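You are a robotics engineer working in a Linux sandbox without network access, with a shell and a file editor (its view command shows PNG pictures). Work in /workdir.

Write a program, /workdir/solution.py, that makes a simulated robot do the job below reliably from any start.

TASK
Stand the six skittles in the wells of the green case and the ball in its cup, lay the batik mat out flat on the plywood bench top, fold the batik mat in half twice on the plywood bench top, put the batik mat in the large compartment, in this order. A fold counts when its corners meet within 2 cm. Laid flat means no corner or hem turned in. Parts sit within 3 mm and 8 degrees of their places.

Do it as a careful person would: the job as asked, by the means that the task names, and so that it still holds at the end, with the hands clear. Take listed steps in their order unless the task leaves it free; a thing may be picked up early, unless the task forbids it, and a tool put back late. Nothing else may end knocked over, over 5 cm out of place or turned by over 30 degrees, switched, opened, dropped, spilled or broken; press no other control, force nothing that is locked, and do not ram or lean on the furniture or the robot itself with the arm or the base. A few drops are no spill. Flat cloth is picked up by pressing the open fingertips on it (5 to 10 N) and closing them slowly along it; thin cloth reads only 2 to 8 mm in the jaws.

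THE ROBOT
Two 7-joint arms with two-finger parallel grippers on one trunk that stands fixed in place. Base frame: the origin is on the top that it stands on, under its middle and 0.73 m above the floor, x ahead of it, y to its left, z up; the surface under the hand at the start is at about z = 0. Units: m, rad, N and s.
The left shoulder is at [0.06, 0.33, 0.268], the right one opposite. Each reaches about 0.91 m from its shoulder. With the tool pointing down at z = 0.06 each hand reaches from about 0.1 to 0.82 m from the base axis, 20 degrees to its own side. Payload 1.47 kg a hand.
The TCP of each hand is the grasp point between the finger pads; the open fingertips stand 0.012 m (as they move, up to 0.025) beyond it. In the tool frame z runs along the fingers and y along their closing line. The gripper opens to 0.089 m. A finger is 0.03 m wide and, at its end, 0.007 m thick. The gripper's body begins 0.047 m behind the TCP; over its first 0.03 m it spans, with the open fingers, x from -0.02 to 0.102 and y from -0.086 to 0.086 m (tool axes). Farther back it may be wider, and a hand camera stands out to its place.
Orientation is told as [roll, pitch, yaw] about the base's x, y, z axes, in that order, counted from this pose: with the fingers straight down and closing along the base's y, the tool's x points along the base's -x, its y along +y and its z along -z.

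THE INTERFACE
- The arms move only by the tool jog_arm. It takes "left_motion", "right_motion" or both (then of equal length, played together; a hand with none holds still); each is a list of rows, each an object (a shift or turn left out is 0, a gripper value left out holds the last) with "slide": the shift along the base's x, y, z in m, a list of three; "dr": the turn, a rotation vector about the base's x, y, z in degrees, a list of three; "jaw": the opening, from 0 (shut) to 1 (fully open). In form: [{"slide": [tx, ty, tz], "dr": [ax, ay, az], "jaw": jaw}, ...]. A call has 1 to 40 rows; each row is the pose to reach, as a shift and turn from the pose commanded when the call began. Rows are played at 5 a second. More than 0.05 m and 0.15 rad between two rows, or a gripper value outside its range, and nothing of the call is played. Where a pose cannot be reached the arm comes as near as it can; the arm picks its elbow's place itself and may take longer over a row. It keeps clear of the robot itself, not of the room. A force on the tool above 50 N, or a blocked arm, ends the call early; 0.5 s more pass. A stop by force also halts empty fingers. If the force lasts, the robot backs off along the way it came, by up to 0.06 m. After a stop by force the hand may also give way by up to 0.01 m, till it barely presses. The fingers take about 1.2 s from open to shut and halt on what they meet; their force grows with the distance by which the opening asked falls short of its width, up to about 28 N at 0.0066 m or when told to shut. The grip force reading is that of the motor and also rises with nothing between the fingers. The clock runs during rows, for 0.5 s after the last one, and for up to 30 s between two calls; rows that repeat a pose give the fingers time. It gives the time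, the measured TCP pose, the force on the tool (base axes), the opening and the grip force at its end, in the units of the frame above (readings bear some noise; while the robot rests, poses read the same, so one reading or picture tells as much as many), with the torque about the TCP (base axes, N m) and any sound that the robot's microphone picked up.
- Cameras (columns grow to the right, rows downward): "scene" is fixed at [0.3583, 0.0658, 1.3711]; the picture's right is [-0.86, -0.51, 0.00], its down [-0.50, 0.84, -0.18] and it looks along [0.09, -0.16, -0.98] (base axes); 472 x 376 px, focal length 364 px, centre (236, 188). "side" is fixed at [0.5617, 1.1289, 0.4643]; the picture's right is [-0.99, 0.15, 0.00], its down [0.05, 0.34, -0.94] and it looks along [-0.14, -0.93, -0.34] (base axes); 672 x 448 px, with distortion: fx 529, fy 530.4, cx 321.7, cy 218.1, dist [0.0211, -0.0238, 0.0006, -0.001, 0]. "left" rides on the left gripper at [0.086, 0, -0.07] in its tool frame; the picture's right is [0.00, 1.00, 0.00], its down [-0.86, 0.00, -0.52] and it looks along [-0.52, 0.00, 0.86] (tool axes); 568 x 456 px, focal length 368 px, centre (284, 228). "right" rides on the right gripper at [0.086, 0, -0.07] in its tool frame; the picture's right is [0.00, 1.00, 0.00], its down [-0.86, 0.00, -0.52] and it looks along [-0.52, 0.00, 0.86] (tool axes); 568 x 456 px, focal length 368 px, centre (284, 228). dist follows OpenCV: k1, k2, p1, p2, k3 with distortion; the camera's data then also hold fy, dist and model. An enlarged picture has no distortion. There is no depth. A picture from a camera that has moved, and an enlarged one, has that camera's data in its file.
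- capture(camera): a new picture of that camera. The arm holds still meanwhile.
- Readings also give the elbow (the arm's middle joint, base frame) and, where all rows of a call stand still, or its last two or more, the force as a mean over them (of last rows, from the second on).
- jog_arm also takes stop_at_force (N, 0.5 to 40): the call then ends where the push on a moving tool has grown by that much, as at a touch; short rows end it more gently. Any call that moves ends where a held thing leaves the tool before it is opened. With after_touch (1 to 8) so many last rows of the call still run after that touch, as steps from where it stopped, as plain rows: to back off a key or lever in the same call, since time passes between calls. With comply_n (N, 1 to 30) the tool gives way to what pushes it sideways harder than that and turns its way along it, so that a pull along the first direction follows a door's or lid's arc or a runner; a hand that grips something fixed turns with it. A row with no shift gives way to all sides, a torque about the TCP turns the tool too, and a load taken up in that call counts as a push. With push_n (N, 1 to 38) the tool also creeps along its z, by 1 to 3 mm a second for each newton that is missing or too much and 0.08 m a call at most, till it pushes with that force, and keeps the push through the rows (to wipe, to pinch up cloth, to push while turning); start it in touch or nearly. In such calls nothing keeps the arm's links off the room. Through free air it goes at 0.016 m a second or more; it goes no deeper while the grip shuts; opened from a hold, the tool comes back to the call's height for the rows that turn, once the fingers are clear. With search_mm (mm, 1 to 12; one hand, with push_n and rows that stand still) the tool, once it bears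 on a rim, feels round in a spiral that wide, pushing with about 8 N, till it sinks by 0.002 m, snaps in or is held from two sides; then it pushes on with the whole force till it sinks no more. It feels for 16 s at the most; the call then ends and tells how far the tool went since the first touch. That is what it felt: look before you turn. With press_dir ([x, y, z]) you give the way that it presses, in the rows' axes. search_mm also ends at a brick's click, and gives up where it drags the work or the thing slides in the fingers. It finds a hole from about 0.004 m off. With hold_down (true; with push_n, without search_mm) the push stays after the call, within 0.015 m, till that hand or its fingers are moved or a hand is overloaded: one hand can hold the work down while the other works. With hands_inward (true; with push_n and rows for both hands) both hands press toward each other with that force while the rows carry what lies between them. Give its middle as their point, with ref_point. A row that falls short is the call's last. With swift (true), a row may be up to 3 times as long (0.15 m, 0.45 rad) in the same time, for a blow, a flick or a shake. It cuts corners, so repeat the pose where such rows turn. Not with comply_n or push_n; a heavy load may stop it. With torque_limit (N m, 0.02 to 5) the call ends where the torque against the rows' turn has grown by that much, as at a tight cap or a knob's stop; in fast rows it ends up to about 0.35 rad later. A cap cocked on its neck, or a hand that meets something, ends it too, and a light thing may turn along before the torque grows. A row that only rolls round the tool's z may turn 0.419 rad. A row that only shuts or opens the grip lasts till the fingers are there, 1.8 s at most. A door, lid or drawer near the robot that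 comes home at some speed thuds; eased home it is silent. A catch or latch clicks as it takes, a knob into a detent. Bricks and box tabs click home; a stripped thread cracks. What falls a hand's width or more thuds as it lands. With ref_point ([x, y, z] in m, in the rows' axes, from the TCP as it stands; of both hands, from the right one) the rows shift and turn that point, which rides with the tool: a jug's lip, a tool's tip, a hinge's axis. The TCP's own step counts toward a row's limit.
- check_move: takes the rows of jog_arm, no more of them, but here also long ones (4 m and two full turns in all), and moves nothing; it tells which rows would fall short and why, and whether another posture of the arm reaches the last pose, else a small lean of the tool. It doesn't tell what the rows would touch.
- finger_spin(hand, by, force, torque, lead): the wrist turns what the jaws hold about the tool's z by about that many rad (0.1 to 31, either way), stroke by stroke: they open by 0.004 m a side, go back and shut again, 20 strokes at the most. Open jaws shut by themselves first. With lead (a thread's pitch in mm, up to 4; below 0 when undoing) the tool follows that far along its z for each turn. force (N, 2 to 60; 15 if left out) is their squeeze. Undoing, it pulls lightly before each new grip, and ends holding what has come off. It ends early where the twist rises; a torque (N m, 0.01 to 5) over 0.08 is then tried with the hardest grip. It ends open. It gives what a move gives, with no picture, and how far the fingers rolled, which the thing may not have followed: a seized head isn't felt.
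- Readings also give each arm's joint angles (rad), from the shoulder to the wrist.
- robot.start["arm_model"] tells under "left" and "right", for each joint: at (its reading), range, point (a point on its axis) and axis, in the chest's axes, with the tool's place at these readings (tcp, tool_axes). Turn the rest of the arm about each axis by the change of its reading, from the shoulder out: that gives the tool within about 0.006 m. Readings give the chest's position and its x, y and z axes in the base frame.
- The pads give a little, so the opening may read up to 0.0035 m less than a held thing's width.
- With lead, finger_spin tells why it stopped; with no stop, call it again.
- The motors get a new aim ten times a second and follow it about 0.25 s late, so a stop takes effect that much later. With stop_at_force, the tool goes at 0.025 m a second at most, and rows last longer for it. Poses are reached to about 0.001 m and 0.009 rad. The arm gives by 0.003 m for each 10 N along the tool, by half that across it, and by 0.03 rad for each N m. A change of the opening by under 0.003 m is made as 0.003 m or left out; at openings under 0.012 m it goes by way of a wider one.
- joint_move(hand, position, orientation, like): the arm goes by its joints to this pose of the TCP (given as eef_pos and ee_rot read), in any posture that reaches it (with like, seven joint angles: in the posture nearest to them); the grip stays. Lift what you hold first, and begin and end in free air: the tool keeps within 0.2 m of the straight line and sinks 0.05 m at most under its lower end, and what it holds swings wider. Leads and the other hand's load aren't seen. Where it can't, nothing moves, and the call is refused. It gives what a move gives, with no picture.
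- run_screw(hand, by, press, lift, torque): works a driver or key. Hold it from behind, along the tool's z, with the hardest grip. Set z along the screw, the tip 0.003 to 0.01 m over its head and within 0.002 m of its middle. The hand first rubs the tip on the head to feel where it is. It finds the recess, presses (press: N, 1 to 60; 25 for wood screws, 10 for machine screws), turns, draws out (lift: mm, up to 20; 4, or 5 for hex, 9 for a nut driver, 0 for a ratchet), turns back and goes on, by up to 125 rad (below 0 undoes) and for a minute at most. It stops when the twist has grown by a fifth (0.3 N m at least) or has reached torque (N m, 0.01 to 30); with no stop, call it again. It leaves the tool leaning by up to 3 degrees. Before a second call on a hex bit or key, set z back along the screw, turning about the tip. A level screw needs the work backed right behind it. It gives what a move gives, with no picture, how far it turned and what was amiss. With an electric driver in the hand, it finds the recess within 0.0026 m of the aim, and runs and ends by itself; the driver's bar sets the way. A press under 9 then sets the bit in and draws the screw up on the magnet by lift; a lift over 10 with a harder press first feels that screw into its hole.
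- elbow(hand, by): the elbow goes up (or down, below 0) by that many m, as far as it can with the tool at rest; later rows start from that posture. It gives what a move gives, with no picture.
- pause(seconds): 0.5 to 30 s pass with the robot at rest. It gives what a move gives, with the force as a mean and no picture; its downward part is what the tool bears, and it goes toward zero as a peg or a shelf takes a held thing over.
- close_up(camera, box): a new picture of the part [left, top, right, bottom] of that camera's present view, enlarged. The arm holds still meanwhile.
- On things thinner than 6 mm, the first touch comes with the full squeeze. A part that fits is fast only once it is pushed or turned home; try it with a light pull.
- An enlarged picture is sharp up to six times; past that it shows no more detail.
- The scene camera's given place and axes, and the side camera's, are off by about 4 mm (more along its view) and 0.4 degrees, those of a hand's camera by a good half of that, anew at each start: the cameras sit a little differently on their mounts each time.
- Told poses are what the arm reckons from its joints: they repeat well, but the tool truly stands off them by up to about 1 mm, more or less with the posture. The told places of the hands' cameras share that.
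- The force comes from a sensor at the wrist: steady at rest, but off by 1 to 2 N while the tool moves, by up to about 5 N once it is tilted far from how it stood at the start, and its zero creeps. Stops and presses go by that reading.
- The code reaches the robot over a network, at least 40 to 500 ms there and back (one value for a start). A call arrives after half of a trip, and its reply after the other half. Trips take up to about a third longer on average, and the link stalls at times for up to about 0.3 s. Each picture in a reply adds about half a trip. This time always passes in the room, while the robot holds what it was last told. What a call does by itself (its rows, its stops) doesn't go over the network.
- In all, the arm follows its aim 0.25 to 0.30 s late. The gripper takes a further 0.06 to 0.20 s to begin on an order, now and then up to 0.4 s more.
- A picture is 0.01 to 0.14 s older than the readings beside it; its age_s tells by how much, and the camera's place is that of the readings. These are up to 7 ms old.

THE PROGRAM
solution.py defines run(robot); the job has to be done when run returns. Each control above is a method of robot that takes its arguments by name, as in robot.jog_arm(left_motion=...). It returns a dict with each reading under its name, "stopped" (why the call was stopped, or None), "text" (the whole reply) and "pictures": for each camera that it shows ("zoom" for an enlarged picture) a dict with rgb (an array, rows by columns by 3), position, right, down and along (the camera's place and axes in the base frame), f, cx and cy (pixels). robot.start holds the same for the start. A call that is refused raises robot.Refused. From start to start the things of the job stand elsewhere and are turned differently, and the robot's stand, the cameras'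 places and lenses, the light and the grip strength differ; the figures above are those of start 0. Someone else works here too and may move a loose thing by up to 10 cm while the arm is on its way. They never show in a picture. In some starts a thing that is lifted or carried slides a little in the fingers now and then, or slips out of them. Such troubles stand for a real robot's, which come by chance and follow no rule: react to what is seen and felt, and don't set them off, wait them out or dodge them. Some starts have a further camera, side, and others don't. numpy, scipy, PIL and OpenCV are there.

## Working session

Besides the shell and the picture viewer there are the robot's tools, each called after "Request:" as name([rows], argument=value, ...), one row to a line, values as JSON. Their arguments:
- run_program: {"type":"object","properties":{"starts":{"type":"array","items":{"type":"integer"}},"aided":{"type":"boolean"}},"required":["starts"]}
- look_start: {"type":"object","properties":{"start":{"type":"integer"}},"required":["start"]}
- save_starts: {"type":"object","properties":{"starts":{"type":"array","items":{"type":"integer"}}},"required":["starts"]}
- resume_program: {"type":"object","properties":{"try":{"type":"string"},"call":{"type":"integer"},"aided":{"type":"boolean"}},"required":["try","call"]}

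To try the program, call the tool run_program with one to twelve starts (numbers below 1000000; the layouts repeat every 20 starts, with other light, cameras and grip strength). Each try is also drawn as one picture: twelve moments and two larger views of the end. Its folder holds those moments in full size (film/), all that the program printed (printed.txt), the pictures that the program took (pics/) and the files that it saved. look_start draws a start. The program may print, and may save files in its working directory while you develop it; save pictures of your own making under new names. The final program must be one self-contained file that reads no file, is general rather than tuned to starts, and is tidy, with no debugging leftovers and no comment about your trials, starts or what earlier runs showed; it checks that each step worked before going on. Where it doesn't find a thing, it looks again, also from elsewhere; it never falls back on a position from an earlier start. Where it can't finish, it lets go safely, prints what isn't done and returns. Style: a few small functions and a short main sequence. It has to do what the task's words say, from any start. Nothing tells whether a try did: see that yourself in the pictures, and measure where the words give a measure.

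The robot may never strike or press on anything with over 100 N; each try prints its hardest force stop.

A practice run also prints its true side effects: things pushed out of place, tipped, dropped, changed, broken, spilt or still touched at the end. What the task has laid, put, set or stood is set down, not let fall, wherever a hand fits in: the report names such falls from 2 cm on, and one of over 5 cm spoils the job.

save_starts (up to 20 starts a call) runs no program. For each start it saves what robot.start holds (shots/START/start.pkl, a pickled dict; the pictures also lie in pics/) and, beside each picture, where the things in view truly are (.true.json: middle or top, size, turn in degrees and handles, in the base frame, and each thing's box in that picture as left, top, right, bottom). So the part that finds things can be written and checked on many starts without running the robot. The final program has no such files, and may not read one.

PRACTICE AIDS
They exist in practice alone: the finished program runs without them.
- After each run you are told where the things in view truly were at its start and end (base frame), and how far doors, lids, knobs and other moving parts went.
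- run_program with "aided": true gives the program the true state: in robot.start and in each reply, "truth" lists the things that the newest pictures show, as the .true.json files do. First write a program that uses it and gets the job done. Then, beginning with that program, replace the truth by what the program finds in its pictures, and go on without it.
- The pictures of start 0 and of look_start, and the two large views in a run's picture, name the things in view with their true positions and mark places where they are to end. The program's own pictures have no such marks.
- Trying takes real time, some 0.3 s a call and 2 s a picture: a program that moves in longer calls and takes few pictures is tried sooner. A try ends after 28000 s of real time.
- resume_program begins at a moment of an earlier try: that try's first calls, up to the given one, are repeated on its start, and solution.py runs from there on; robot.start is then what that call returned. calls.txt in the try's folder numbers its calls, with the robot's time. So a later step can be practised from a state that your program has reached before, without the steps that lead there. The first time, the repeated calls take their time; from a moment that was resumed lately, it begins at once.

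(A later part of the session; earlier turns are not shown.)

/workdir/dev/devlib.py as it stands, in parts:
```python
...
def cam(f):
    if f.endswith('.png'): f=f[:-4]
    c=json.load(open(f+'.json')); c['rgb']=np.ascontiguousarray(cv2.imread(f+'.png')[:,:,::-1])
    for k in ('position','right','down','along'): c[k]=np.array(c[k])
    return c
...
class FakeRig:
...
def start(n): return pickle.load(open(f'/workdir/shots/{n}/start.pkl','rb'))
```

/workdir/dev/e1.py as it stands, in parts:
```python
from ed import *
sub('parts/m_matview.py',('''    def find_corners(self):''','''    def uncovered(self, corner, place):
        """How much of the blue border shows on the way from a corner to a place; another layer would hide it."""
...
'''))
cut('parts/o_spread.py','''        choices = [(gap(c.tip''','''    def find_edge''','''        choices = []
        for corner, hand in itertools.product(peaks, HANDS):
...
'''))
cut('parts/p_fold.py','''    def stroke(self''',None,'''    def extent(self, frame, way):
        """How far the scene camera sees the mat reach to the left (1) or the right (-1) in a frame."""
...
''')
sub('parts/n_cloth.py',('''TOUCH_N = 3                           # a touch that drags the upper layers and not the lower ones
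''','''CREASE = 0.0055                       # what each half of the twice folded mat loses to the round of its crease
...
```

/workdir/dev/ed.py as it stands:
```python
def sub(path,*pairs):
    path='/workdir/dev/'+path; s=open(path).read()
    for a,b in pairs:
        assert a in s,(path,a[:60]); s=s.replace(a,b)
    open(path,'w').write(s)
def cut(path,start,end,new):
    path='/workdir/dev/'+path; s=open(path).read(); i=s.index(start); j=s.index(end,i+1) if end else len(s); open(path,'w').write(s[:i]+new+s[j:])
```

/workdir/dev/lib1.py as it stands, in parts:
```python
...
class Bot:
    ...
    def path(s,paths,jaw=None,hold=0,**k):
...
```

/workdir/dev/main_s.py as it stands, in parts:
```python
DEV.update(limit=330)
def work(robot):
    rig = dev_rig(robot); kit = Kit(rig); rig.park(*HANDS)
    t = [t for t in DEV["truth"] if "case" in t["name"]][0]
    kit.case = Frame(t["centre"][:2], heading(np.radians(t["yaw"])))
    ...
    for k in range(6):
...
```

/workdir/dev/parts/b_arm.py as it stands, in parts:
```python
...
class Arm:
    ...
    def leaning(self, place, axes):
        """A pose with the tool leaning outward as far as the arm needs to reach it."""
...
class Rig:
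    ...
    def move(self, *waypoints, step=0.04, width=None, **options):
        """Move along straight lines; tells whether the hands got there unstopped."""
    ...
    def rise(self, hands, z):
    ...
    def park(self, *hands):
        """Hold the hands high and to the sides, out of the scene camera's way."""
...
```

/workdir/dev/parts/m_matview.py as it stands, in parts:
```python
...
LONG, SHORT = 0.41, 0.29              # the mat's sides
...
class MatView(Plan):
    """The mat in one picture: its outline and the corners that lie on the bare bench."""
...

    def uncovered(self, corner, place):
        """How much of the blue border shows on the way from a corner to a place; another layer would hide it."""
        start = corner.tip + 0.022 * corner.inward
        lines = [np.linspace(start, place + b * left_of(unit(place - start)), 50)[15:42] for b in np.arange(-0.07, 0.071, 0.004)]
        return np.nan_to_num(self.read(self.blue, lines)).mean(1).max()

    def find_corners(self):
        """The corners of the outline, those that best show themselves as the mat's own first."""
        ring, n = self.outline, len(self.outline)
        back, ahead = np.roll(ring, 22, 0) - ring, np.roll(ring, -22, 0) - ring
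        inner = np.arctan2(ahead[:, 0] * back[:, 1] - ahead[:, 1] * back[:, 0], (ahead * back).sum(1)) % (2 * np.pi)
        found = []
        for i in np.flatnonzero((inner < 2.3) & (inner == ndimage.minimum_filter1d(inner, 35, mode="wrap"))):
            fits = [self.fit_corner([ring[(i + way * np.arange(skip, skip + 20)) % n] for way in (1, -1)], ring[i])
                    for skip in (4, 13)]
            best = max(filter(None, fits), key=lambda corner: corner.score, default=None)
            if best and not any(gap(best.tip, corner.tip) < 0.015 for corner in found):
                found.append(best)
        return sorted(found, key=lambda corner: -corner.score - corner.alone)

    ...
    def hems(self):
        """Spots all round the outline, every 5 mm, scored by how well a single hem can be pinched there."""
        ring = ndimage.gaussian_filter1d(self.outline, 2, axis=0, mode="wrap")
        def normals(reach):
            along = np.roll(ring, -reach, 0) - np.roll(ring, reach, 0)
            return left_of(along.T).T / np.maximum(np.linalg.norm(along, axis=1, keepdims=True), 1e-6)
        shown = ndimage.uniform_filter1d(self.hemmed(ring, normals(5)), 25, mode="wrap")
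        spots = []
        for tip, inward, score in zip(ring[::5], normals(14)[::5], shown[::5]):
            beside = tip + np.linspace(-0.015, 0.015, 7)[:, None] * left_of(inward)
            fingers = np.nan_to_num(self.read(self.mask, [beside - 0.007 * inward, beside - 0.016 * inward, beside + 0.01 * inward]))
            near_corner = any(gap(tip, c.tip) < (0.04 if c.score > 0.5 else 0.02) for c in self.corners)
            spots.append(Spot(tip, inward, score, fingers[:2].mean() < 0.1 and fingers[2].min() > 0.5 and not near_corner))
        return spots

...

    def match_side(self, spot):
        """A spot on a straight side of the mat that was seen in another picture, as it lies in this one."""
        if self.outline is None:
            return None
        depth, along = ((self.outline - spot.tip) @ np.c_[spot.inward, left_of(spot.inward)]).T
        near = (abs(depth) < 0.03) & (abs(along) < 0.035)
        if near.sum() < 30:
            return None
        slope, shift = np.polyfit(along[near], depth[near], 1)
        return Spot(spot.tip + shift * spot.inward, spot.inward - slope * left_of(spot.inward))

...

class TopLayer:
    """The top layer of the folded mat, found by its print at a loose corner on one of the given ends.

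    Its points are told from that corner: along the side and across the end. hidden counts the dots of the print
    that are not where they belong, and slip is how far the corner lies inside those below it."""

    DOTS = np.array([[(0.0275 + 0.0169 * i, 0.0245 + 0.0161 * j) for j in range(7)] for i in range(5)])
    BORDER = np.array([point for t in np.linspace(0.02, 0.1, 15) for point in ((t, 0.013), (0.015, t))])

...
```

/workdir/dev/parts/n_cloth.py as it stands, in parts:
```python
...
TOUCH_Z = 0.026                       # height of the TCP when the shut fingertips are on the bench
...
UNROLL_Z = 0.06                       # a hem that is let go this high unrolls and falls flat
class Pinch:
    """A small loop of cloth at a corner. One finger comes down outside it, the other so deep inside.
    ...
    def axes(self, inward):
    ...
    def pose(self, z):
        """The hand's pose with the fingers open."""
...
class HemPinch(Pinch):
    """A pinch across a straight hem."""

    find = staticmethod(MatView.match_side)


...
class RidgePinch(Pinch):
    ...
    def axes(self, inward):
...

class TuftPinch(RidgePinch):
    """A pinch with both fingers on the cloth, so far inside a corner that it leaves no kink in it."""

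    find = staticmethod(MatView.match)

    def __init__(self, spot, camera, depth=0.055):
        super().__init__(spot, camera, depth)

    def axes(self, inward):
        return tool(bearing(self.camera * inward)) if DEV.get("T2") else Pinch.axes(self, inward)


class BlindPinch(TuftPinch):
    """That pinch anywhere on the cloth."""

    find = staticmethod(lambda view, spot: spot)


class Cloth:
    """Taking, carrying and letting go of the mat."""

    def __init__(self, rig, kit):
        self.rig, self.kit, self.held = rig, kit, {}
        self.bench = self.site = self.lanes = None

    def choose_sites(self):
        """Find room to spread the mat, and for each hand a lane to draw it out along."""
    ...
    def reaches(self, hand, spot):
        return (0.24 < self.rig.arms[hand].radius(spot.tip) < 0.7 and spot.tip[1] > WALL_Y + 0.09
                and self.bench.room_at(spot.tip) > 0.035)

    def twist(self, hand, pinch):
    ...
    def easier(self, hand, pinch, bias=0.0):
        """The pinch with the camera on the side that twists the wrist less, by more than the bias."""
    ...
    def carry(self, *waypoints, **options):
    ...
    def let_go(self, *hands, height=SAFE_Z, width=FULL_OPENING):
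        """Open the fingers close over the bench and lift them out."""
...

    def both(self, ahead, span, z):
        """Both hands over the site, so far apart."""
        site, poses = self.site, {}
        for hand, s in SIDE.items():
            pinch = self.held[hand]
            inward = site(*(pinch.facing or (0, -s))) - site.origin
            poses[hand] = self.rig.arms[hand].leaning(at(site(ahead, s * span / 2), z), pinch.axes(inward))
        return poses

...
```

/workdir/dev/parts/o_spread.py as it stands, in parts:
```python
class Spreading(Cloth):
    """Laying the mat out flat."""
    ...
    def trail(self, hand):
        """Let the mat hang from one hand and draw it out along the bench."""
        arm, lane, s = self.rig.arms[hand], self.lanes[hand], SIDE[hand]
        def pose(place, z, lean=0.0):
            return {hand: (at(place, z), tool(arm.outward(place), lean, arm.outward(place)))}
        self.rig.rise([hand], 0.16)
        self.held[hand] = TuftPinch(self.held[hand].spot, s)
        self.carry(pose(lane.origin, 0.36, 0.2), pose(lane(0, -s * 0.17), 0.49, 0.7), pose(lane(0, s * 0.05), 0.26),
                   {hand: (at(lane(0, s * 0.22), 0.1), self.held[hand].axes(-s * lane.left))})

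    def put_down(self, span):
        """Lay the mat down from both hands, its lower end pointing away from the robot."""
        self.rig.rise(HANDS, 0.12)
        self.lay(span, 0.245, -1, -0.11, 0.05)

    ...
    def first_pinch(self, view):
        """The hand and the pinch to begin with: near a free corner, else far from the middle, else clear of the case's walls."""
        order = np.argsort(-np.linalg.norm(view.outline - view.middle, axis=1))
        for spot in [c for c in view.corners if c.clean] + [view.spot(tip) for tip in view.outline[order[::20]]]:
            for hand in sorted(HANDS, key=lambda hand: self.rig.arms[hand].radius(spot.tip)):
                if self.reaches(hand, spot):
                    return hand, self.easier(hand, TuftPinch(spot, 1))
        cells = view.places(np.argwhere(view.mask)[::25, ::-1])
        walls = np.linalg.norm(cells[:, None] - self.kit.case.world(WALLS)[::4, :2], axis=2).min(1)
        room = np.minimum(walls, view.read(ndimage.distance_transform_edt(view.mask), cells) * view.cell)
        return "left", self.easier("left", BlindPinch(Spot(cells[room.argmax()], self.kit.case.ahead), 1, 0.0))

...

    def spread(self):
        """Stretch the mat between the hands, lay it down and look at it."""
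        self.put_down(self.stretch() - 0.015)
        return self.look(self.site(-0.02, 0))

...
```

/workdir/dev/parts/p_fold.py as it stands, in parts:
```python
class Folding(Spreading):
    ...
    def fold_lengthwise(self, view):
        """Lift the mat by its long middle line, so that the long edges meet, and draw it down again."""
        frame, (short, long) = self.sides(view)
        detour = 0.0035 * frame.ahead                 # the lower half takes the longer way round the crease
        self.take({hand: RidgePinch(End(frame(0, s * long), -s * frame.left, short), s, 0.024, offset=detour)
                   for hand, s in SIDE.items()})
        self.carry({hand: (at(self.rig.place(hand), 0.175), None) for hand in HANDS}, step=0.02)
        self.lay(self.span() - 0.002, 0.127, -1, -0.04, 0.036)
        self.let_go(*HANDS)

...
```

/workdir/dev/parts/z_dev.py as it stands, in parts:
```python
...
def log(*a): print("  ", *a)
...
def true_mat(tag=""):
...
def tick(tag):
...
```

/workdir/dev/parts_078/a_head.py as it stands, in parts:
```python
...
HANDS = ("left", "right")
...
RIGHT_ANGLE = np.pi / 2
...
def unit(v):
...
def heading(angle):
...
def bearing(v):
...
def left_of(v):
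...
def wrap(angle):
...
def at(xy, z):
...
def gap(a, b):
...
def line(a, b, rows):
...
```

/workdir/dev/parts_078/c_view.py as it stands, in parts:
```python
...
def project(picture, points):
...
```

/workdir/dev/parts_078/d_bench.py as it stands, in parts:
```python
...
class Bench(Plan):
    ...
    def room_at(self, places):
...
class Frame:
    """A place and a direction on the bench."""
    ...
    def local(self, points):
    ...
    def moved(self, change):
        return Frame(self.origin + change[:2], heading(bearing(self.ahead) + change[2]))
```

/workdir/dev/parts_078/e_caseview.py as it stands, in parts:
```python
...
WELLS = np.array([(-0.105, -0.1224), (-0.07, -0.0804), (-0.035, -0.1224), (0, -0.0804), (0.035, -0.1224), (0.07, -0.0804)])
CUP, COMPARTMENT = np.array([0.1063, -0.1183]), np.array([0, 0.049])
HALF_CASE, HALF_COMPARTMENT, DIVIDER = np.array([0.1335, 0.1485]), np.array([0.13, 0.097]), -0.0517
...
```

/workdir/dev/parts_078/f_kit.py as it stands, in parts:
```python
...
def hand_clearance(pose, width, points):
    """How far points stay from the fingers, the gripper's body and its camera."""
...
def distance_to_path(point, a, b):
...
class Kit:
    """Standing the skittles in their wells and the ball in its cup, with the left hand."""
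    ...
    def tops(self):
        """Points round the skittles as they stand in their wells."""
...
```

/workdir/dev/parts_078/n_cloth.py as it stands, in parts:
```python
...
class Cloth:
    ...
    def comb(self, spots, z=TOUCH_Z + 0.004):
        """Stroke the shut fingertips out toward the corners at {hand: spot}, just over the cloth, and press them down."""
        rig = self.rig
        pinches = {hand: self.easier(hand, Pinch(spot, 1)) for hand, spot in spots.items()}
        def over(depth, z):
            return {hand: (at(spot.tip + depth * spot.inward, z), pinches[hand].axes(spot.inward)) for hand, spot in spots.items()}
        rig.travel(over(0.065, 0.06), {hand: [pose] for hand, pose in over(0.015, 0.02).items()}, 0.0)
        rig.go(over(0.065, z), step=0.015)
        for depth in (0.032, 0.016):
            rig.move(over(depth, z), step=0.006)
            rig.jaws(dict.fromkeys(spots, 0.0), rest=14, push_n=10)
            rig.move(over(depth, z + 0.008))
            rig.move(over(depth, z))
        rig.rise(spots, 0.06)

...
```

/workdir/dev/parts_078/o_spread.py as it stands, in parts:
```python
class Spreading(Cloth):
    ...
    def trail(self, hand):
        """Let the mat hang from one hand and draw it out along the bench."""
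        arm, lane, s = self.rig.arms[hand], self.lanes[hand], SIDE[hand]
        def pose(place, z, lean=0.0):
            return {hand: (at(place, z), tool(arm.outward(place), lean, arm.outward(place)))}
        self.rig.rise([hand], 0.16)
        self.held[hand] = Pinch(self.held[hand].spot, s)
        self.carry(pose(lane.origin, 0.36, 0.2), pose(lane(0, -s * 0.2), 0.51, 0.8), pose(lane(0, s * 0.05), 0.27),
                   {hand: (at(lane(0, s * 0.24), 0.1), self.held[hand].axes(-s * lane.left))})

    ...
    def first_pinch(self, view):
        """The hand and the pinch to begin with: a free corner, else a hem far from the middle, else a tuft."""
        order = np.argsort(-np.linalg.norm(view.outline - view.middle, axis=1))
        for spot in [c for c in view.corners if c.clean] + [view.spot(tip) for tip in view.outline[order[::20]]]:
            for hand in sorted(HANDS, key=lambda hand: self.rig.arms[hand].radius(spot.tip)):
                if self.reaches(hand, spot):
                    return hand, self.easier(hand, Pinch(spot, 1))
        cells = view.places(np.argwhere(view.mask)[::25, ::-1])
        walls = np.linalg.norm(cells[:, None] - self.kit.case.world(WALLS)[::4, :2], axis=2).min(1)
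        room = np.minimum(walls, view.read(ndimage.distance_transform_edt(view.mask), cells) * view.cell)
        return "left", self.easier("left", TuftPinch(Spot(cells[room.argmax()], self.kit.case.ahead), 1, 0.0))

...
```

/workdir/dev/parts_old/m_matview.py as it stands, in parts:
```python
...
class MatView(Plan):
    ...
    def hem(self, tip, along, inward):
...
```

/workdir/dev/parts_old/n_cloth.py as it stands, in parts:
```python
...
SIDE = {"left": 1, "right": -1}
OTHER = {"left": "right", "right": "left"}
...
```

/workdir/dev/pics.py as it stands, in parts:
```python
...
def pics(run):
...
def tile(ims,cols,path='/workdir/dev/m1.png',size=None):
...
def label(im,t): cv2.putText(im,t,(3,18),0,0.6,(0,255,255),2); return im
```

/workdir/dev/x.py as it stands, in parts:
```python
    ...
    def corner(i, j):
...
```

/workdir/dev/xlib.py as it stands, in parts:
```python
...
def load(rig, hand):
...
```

View /workdir/dev/m1.png

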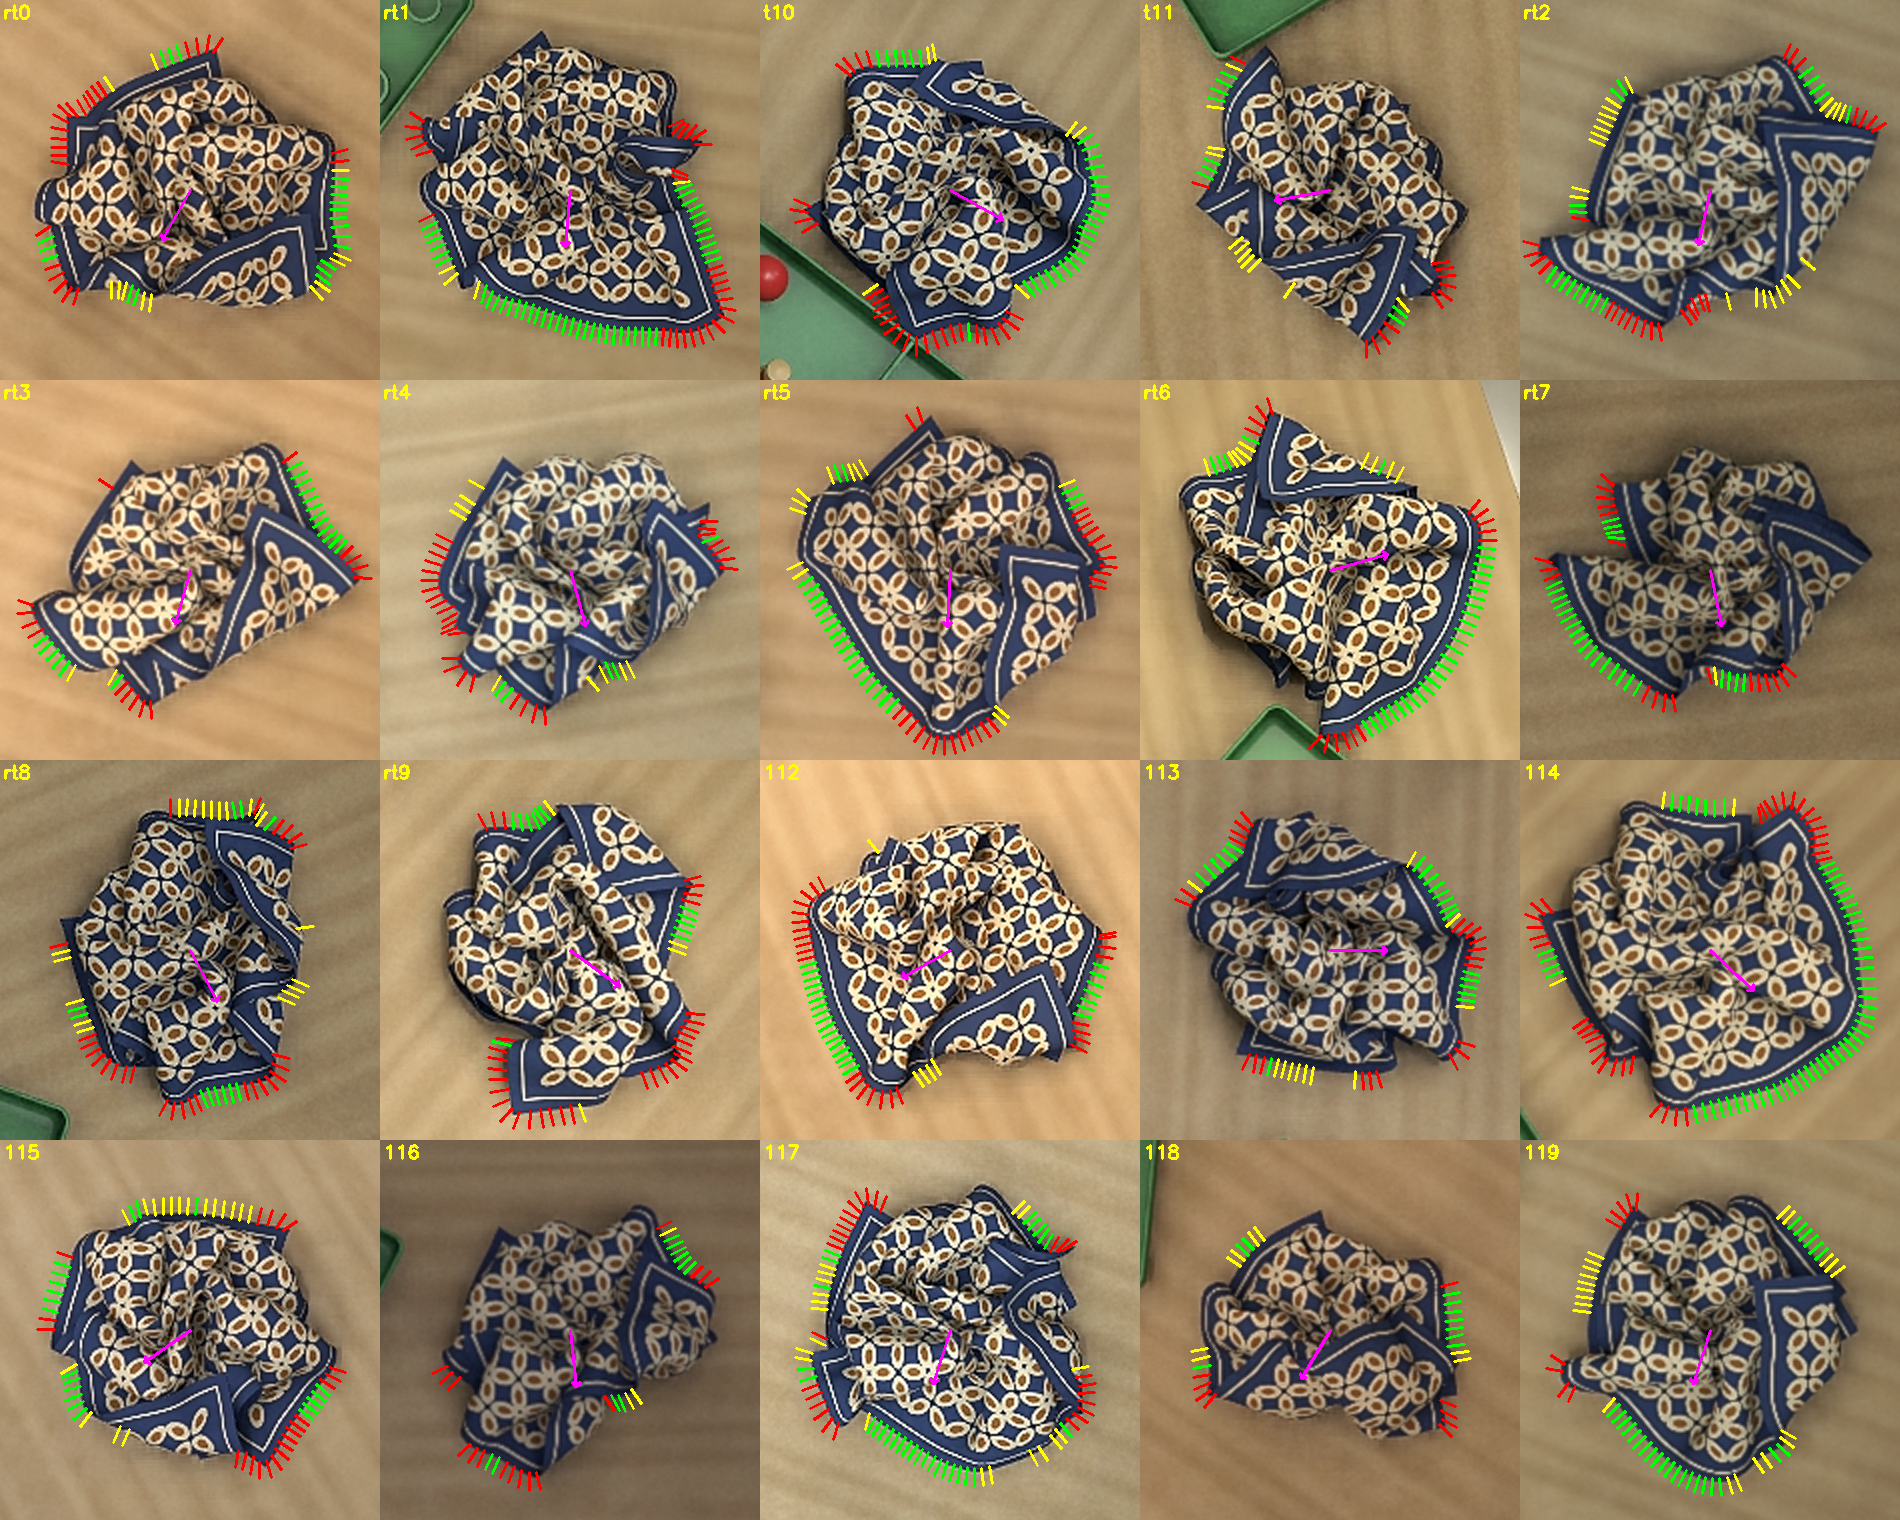

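```bash
cd /workdir; cp -r dev/parts dev/parts_079; cat > /tmp/e3.py <<'EOF'
import sys; sys.path.insert(0,'/workdir/dev')
from ed import *
sub('parts/m_matview.py',("(0.04 if c.score > 0.5 else 0.02)","(0.042 if c.score > 0.5 else 0.02)"),
('''    def match_side(self, spot):''','''    def match_hem(self, spot):
        """A spot on a hem that was seen in another picture, as it lies in this one."""
        hems = [] if self.outline is None else self.hems()
        return min((hem for hem in hems if gap(hem.tip, spot.tip) < 0.025 and hem.inward @ spot.inward > 0.7), default=None,
                   key=lambda hem: abs((hem.tip - spot.tip) @ left_of(spot.inward)) - 0.01 * (hem.alone + hem.score))

    def match_side(self, spot):'''))
cut('parts/m_matview.py','    def uncovered(','    def find_corners','')
sub('parts/m_matview.py',('''class TopLayer:''','''class HemPairs:
    """All pairs of spots on the mat's hems that lie far enough apart for two hands."""

    def __init__(self, view):
        spots = view.hems()
        tips, inward, shown = (np.array([getattr(s, name) for s in spots]) for name in ("tip", "inward", "score"))
        usable = np.flatnonzero([spot.alone and spot.score > 0.5 for spot in spots])
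        a, b = (index.ravel() for index in np.meshgrid(usable, usable))
        apart = np.linalg.norm(tips[a] - tips[b], axis=1) > 0.155
        a, b, tips = a[apart], b[apart], tips - view.middle
        self.spots, self.length = [(spots[i], spots[j]) for i, j in zip(a, b)], np.linalg.norm(tips[a] - tips[b], axis=1)
        along = (tips[b] - tips[a]) / self.length[:, None]
        across = left_of(along.T).T
        def on_the_way(amounts):
            return np.r_[0, amounts.cumsum()][b] - np.r_[0, amounts.cumsum()][a] + (b < a) * amounts.sum()
        self.shown = np.minimum(shown[a], shown[b])
        self.facing = np.minimum((inward[a] * along).sum(1), -(inward[b] * along).sum(1))
        self.abreast = np.minimum((inward[a] * across).sum(1), (inward[b] * across).sum(1))
        self.off_middle = -(tips[a] * across).sum(1)
        swept = (left_of(tips.T).T * np.roll(tips, -1, 0)).sum(1) / 2
        self.bulge = on_the_way(swept) / self.length - self.off_middle / 2
        self.bare = on_the_way(0.005 * (shown < 0.4))
        reach = along @ tips.T
        self.beyond = np.array([(tips[a] * along).sum(1) - reach.min(1), reach.max(1) - (tips[b] * along).sum(1)])

    def best(self, ratings, least):
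        order = np.argsort(-ratings)
        log("best", ratings.max(initial=-1).round(3), (ratings > least).sum())
        return [self.spots[i] for i in order[ratings[order] > least]]

    def opposite(self):
        """The pairs that face each other across the mat's middle, the best first."""
        return self.best(self.facing + self.shown - 10 * abs(self.off_middle), 0.6)

    def in_line(self):
        """The pairs that come nearest to being an edge of the mat, which lies to the left of it; the best first."""
        ratings = (self.length - 4 * abs(self.bulge) - 0.6 * self.bare - 2 * np.maximum(0.044 - self.beyond, 0).sum(0)
                   + 0.05 * (self.abreast + self.shown - 2))
        return self.best(np.where(self.abreast > 0.4, ratings, -1), 0)


class TopLayer:'''))
sub('parts/d_bench.py',('''        return Frame(self.origin + change[:2], heading(bearing(self.ahead) + change[2]))
''','''        return Frame(self.origin + change[:2], heading(bearing(self.ahead) + change[2]))


def abreast(left, right):
    """The frame between two places that has the one to its left and the other to its right."""
    return Frame((left[:2] + right[:2]) / 2, left_of(right - left))
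'''))
sub('parts/n_cloth.py',('''    """A pinch across a straight hem."""

    find = staticmethod(MatView.match_side)''','''    """A pinch across a hem, away from the corners: unlike these, it takes no lasting kink."""

    find = staticmethod(MatView.match_hem)'''))
cut('parts/n_cloth.py','class TuftPinch','class Cloth','''class TuftPinch(RidgePinch):
    """A pinch anywhere on the cloth."""

    find = staticmethod(lambda view, spot: spot)


''')
sub('parts/n_cloth.py',("self.bench = self.site = self.lanes = None","self.bench = self.site = self.lanes = None\n        self.areas = []"))
cut('parts/n_cloth.py','    def both(',None,'''    def both(self, frame, ahead, span, z):
        """Both hands abreast in a frame, so far apart."""
        poses = {}
        for hand, s in SIDE.items():
            pinch = self.held[hand]
            inward = frame(*(pinch.facing or (0, -s))) - frame.origin
            poses[hand] = self.rig.arms[hand].leaning(at(frame(ahead, s * span / 2), z), pinch.axes(inward))
        return poses

    def bring(self, frame, span, z):
        """Carry the mat to the middle of a frame with both hands, turning it on the way."""
        now, low, wide = abreast(*map(self.rig.place, HANDS)), self.rig.place("left")[2], self.span()
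        change = np.r_[frame.origin - now.origin, wrap(bearing(frame.ahead) - bearing(now.ahead))]
        self.carry(*(self.both(now.moved(t * change), 0, wide + t * (span - wide), low + t * (z - low))
                     for t in np.linspace(0, 1, 2 + int(abs(change[2]) / 0.4))[1:]))

    def stretch(self, frame, z=0.3, widest=0.48):
        """Lift the mat over a frame with both hands and draw them apart till it is taut; gives their distance."""
        self.rig.rise(HANDS, 0.12)
        self.bring(frame, np.clip(self.span() - 0.02, 0.17, 0.4), z)
        self.rig.move(self.both(frame, 0, widest, z), stop_at_force=3)
        log("span", self.span())
        true_mat()
        return self.span()

    def lay(self, frame, span, drop, way, end, low=UNROLL_Z):
        """Draw the mat that hangs so far down between both hands onto the bench, moving ahead (1) or back (-1) in a frame."""
        def short_of(distance, z):
            return self.both(frame, end - way * distance, span, z)
        self.carry(short_of(drop + 0.04, drop + 0.05))
        self.carry(short_of(drop + 0.04, drop + 0.033), short_of(drop - 0.025, drop + 0.005),
                   short_of(0.015, low + 0.01), short_of(0, low), step=0.025)
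''')
sub('parts/p_fold.py',("self.lay(self.span() - 0.002,","self.lay(self.site, self.span() - 0.002,"))
sub('parts/o_spread.py',("self.held[hand] = TuftPinch(self.held[hand].spot, s)","self.held[hand] = Pinch(self.held[hand].spot, s)"),
("pose(lane(0, -s * 0.17), 0.49, 0.7), pose(lane(0, s * 0.05), 0.26)","pose(lane(0, -s * 0.2), 0.51, 0.8), pose(lane(0, s * 0.05), 0.27)"),
("lane(0, s * 0.22)","lane(0, s * 0.24)"),("self.lay(span, 0.245, -1, -0.11, 0.05)","self.lay(self.site, span, 0.235, -1, -0.12, 0.05)"),
("self.easier(hand, TuftPinch(spot, 1))","self.easier(hand, Pinch(spot, 1))"),("BlindPinch","TuftPinch"),
("near a free corner, else far from the middle, else clear of the case's walls","a free corner, else a hem far from the middle, else a tuft"))
cut('parts/o_spread.py','    def spread(',None,'''    def hang_out(self, view):
        """Let the mat hang from one end after the other, so that its layers part, and lay it down along a diagonal."""
        holder, pinch = self.first_pinch(view)
        self.take({holder: pinch})
        if (abs(self.kit.case.local(view.outline)) < HALF_CASE).all(1).any():
            self.rig.rise([holder], 0.42)
        for last in (False, False, False, True):
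            self.trail(holder)
            tail, length = self.tail(holder)
            holder = OTHER[holder]
            self.take({holder: Pinch(tail, SIDE[holder])})
            if length > 0.35 or last:
                break
            self.let_go(OTHER[holder])
            self.rig.park(OTHER[holder])
        self.put_down(self.stretch(self.site) - 0.02)
        self.let_go(*HANDS)

    def hem_pinches(self, spots, frame, way):
        """Pinches at {hand: spot} for carrying the mat ahead (1), back (-1) or apart (0) in a frame; None if the arms can't."""
        pinches, cameras, chord = {}, [], abreast(spots["left"].tip, spots["right"].tip)
        for hand, s in SIDE.items():
            arm, spot, facing = self.rig.arms[hand], spots[hand], (-way, 0) if way else (0, -s)
            if not self.reaches(hand, spot) or distance_to_path(spots[OTHER[hand]].tip, arm.shoulder[:2], spot.tip) < 0.15:
                return None
            stations = [(spot.tip, spot.inward), (spot.tip, chord(*facing) - chord.origin),
                        *((frame(0.22 * way * end, s * 0.13), frame(*facing) - frame.origin) for end in (0, -1, 1))]
            strain, camera = min((abs(np.unwrap([arm.twist(place, bearing(inward) + camera * RIGHT_ANGLE)
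                                                 for place, inward in stations])).max(), camera) for camera in (1, -1))
            if strain > 2.75:
                return None
            pinches[hand] = HemPinch(spot, camera, 0.03, facing)
            cameras.append([pinches[hand].place() + out * camera * left_of(spot.inward) for out in (0, 0.05, 0.1)])
        return pinches if min(itertools.starmap(gap, itertools.product(*cameras))) > 0.07 else None

    def take_hems(self, pinches):
        self.take(pinches, {hand: [pinch.pose(z) for z in (0.1, 0.02, 0.1, 0.17)] for hand, pinch in pinches.items()})

    def pull_apart(self, pairs):
        """Draw a heap out along the bench by two opposite hems; tells whether it had such."""
        site = self.site
        choices = (self.hem_pinches(dict(zip(HANDS, pair)), site, 0) for pair in pairs.opposite()
                   if unit(pair[0].tip - pair[1].tip) @ unit(site.left + site.ahead / 2) > 0.1)
        pinches = next(filter(None, choices), None)
        if pinches:
            self.take_hems(pinches)
            span, middle = self.span(), abreast(*map(self.rig.place, HANDS)).origin
            self.bring(Frame(middle, site.ahead), span, 0.05)
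            self.bring(Frame(site(0, 0.19 - span / 2), site.ahead), span + 0.02, 0.05)
            self.rig.move({"right": (at(site(0, -0.26), 0.05), None)}, stop_at_force=3)
            log("span", self.span()); tick(f"p{self.span():.2f}")
            self.let_go(*HANDS)
        return bool(pinches)

    def lay_by_edge(self, pairs):
        """Lift the mat by the best edge that shows, and draw it onto the site; tells whether there was one."""
        for pair, way in itertools.product(pairs.in_line(), (1, -1)):
            spots = dict(zip(HANDS, pair[::-way]))
            long = gap(pair[0].tip, pair[1].tip) > 0.24
            frame, drop, widest = (self.site, 0.275, 0.4) if long else (Frame(self.site.origin, -self.site.left), 0.395, 0.26)
            pinches = self.hem_pinches(spots, frame, way)
            if pinches:
                self.take_hems(pinches)
                span = self.stretch(frame, drop + 0.025, widest)
                tick(f"{'L' if long else 's'}{way}:{gap(pair[0].tip, pair[1].tip):.2f}>{span:.2f}")
                self.lay(frame, span - 0.01, drop, way, way * (drop - 0.025) / 2)
                self.let_go(*HANDS)
                return True
        return False

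    def flatten(self, view):
        """Open the mat out further: by its hems as long as that gains ground, else by hanging it."""
        self.choose_sites()
        self.areas.append(view.area / (LONG * SHORT))
        gaining = max(self.areas[-2:]) > min(max(self.areas[:-2], default=0) + 0.03, 0.85)
        pairs = HemPairs(view)
        if not gaining or not (self.areas[-1] < 0.36 and self.pull_apart(pairs) or self.lay_by_edge(pairs)):
            self.areas = []
            tick("H")
            self.hang_out(view)
''')
EOF
python3 /tmp/e3.py; dev/mk.sh dev/main_s.py; cat > dev/t44.py <<'EOF'
import sys,re,time; sys.path.insert(0,'/workdir/dev')
from pics import *
import pics as PP, devlib
ims=[]
G=devlib.__dict__; G['log']=lambda *a:None; G['tick']=lambda *a:None
class Got(Exception): pass
def show(run,f,l):
    p=cam(f); im=p['rgb'][:,:,::-1].copy(); m=[x for x in l if 'MAT' in x]
    C=np.array(eval(re.search(r'\[\[.*?\]\]',m[0])[0])); v=MatView(p,C[:,:2].mean(0))
    st=start(int(run.split('start')[-1])%20); rig=FakeRig(st); rig.picture=lambda c:rig.scene
    mat=Spreading(rig,None)
    def take(pinches,then=None): raise Got(pinches)
    mat.take=take; mat.hang_out=lambda v:take({})
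    t=time.time()
    try: mat.flatten(v)
    except Got as g: P=g.args[0]
    Q=lambda q:tuple((project(p,at(q,0))).astype(int).tolist())
    for h,pi in P.items():
        col=(0,255,0) if h=='left' else (0,0,255)
        cv2.circle(im,Q(pi.spot.tip),7,col,2); cv2.line(im,Q(pi.spot.tip),Q(pi.spot.tip+0.1*pi.camera*left_of(pi.spot.inward)),col,2)
    cv2.arrowedLine(im,Q(v.middle),Q(v.middle+(0,0.04)),(255,0,255),2)
    ims.append(label(im[:,40:432].copy(),run[-3:]+' %.2f %s %.1fs'%(v.area/LONG/SHORT,[pi.facing for pi in P.values()][:1],time.time()-t)))
if sys.argv[1]=='heap':
    for run in sorted(glob.glob('/workdir/runs/079_*'))+sorted(glob.glob('/workdir/runs/078_*')):
        show(run,*[(f,l) for f,l in pics(run) if any(x.startswith('    area') for x in l)][0])
else:
    for run in sorted(glob.glob(f'/workdir/runs/{sys.argv[1]}_*')):
        for f,l in pics(run):
            s=[x for x in l if x.startswith('   spread')]
            if s and float(re.search(r'area (\S+)',s[0])[1])<0.965: show(run,f,l)
tile(ims,7,size=280)
EOF
python3 dev/t44.py heap; cp dev/m1.png dev/m2.png; python3 dev/t44.py 078
```

```text
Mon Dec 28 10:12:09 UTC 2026
```

View /workdir/dev/m2.png

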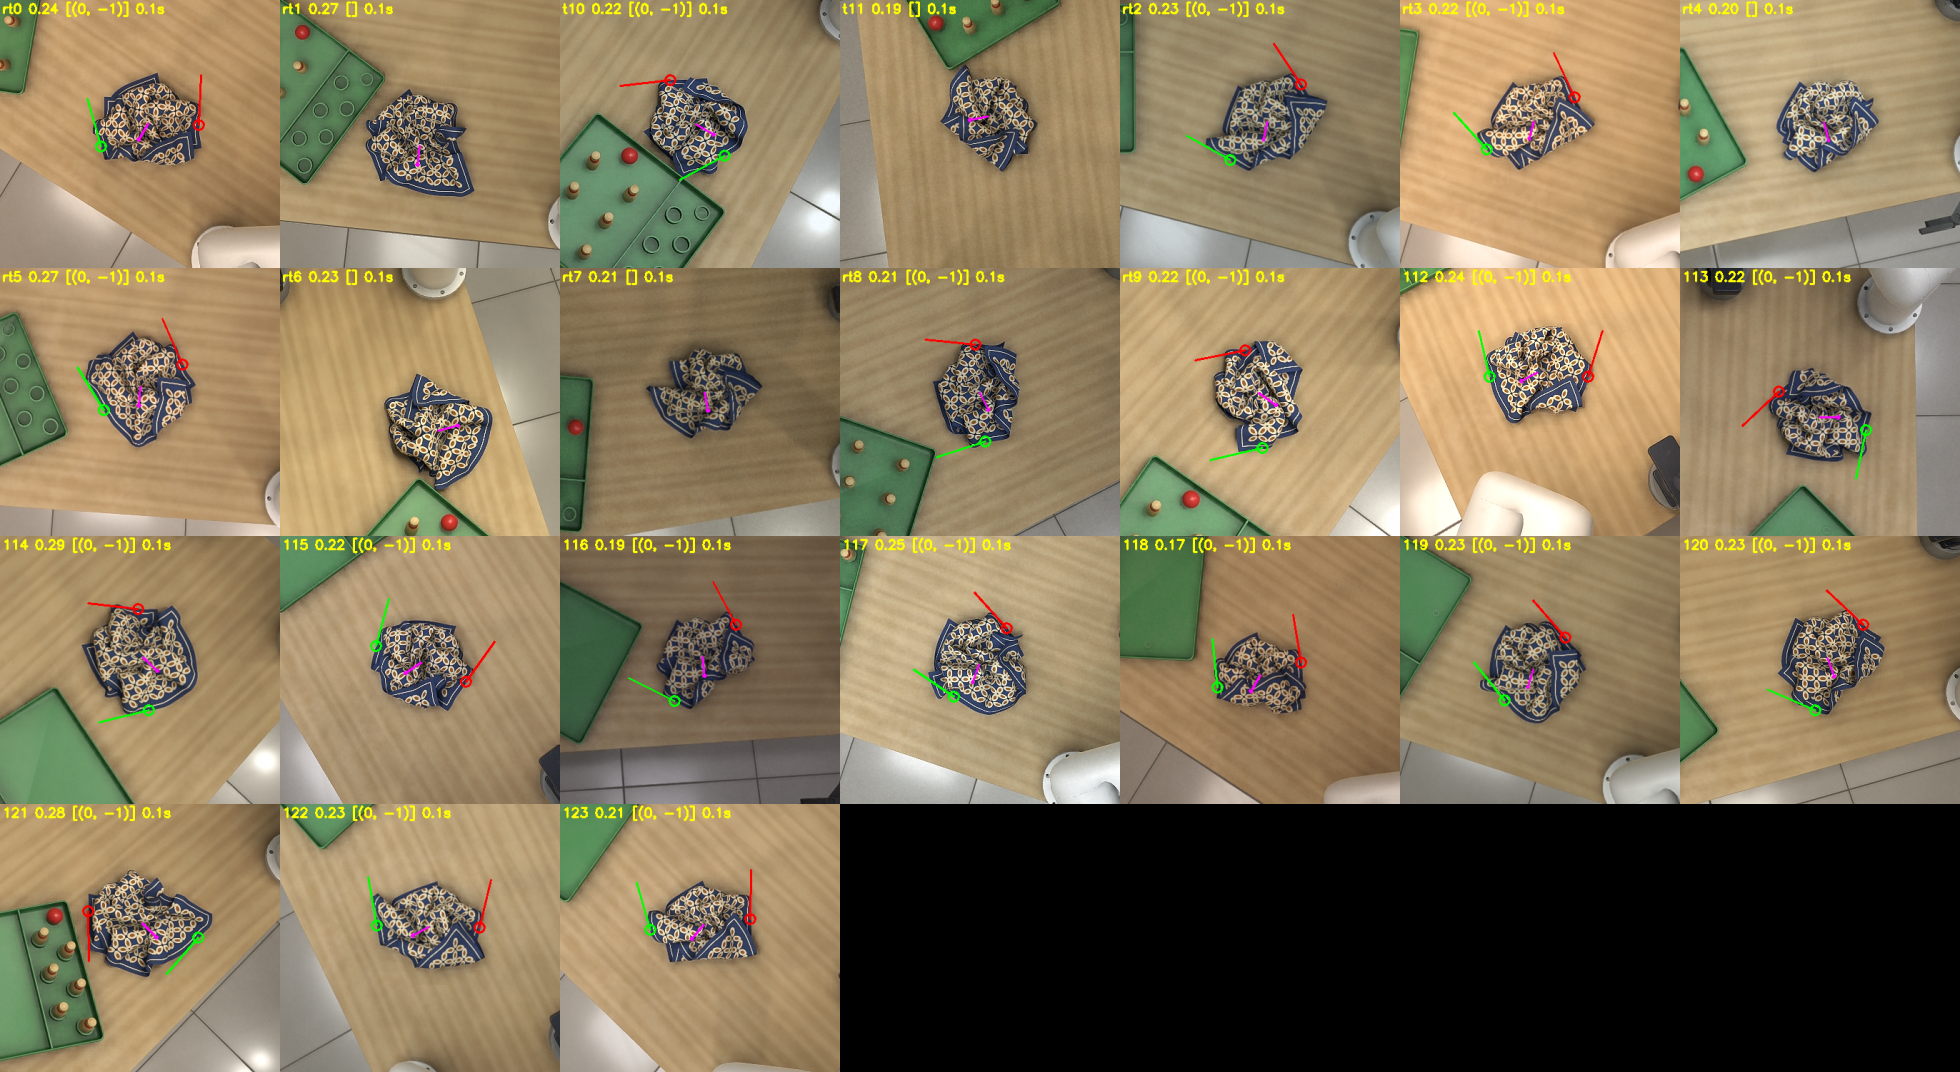

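View /workdir/dev/m1.png

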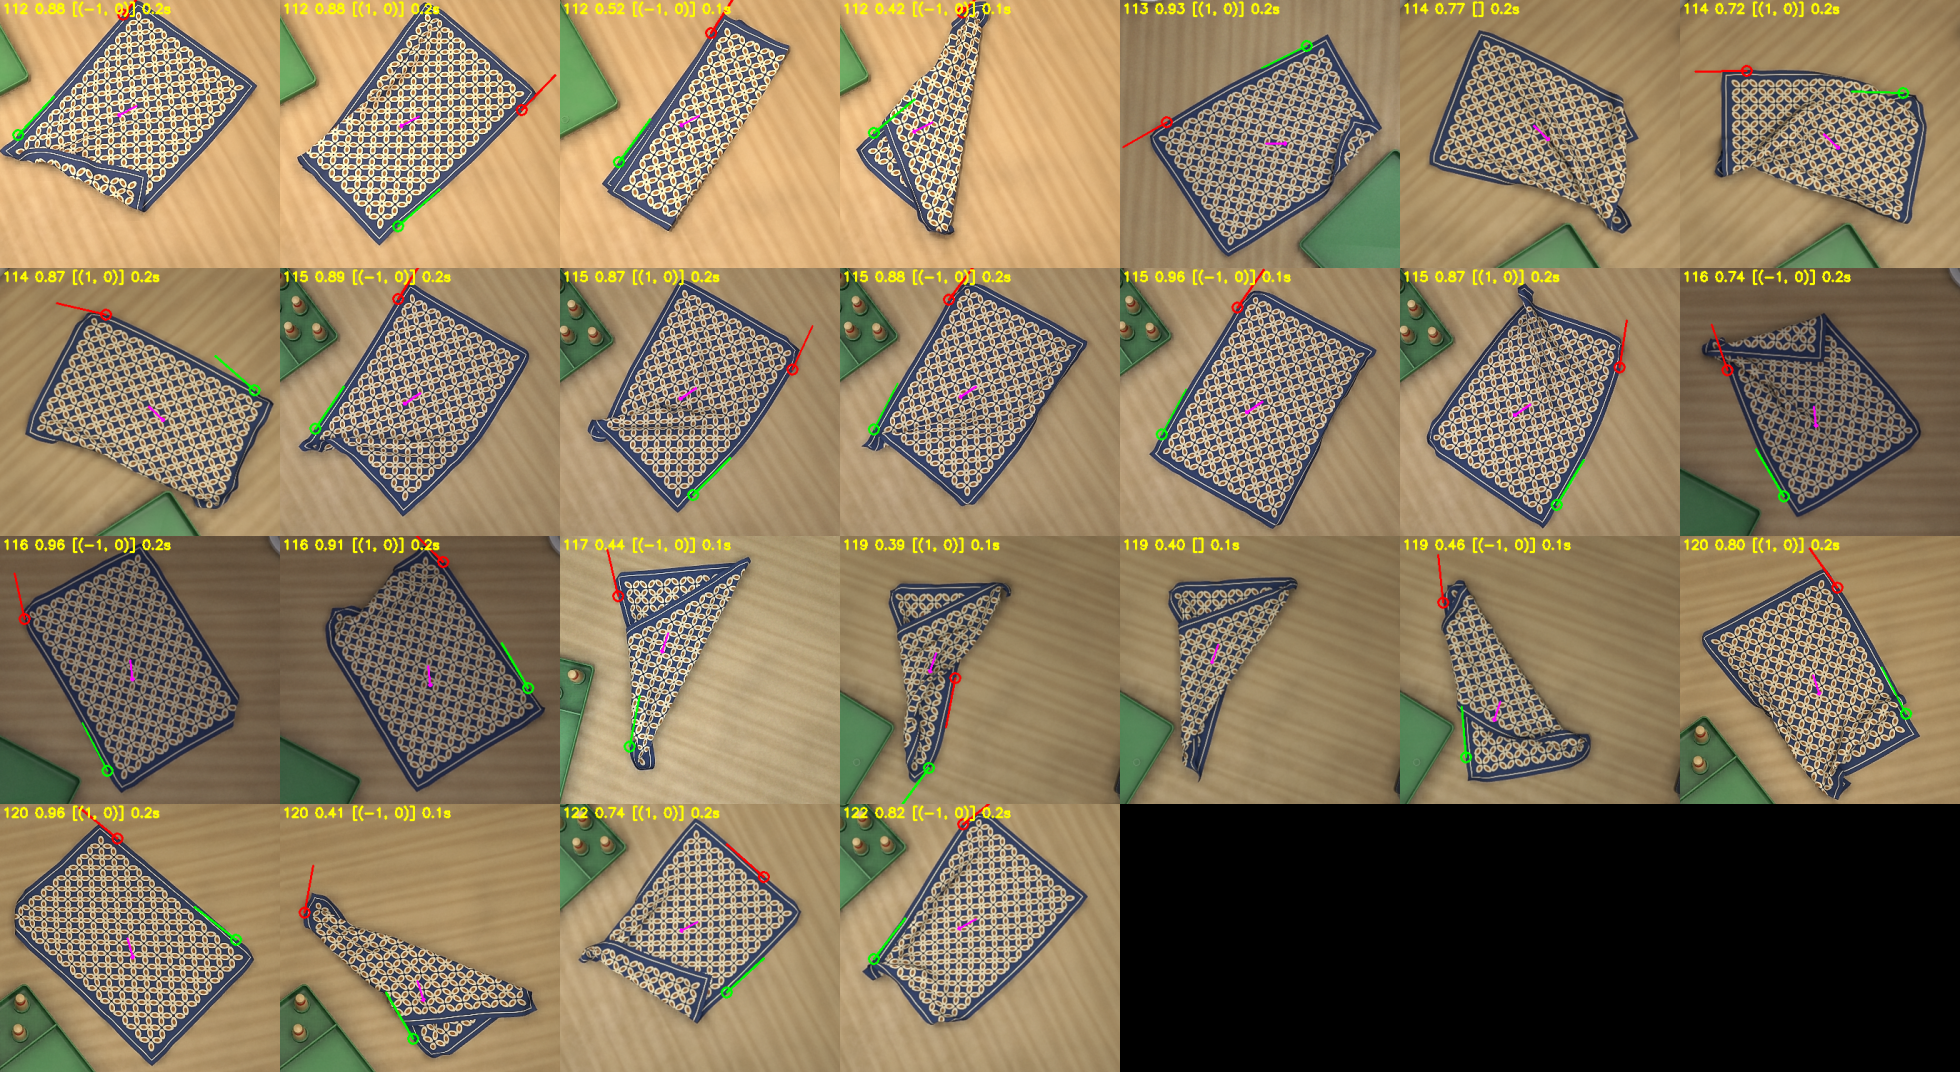

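```bash
cd /workdir; grep -n -A6 "def tops" dev/parts/f_kit.py; cat > /tmp/e4.py <<'EOF'
import sys; sys.path.insert(0,'/workdir/dev')
from ed import *
sub('parts/m_matview.py',("np.flatnonzero([spot.alone and spot.score > 0.5 for spot in spots])","np.flatnonzero([spot.alone for spot in spots])"),
("self.shown = np.minimum(shown[a], shown[b])","self.shown = shown[[a, b]]"),
("self.best(self.facing + self.shown - 10 * abs(self.off_middle), 0.6)","self.best(self.facing + self.shown.sum(0) - 10 * abs(self.off_middle), 1.1)"),
('''                   + 0.05 * (self.abreast + self.shown - 2))
        return self.best(np.where(self.abreast > 0.4, ratings, -1), 0)''','''                   + 0.05 * (self.abreast + self.shown.sum(0) - 3) + 0.13 * self.cornered)
        return self.best(np.where((self.abreast > 0.4) & (self.shown.min(0) > 0.5), ratings, -1), 0)'''),
('''        reach = along @ tips.T
''','''        self.cornered = sum(np.linalg.norm(end + view.middle - corner.tip, axis=1) < 0.025 for corner in view.corners
                            if corner.clean for end in (tips[a] - 0.045 * along, tips[b] + 0.045 * along))
        reach = along @ tips.T
'''))
sub('parts/n_cloth.py',("and self.bench.room_at(spot.tip) > 0.035)","and self.bench.room_at(spot.tip - 0.012 * spot.inward) > 0.02)"))
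sub('parts/o_spread.py',('''            if strain > 2.75:
                return None
            pinches[hand] = HemPinch(spot, camera, 0.03, facing)
''','''            pinches[hand] = HemPinch(spot, camera, 0.03, facing)
            if strain > 2.75 or hand_clearance(pinches[hand].pose(TOUCH_Z), 0.04, self.kit.tops()) < 0.012:
                return None
'''))
sub('t44.py',("mat=Spreading(rig,None)","""kit=Kit(rig); t=[t for t in json.load(open(f"/workdir/shots/{int(run.split('start')[-1])%20}/pics/000_scene.true.json"))['things'] if 'case' in t['name']][0]; kit.case=Frame(t['centre'][:2],heading(np.radians(t['yaw']))); kit.skittles=list(WELLS); kit.ball=CUP; mat=Spreading(rig,kit)"""))
EOF
python3 /tmp/e4.py; grep -n -E "^(WELLS|CUP|COMPARTMENT)" dev/parts/e_caseview.py; python3 dev/t44.py heap; cp dev/m1.png dev/m2.png; python3 dev/t44.py 078; python3 -c "
import cv2,numpy as np
a,b=cv2.imread('/workdir/dev/m2.png'),cv2.imread('/workdir/dev/m1.png'); cv2.imwrite('/workdir/dev/m1.png',cv2.resize(np.vstack([a[:536],b]),None,fx=0.85,fy=0.85,interpolation=cv2.INTER_AREA))"
```

```text
85:    def tops(self):
86-        """Points round the skittles as they stand in their wells."""
87-        return self.case.world(np.vstack([hoop(well, 0.012, z)[::6] for well in WELLS for z in (0.05, 0.08)]))
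88-
89-    def free_wells(self):
90-        return [well for well in WELLS if all(gap(well, skittle) > 0.009 for skittle in self.skittles)]
91-
6:WELLS = np.array([(-0.105, -0.1224), (-0.07, -0.0804), (-0.035, -0.1224), (0, -0.0804), (0.035, -0.1224), (0.07, -0.0804)])
7:CUP, COMPARTMENT = np.array([0.1063, -0.1183]), np.array([0, 0.049])
```

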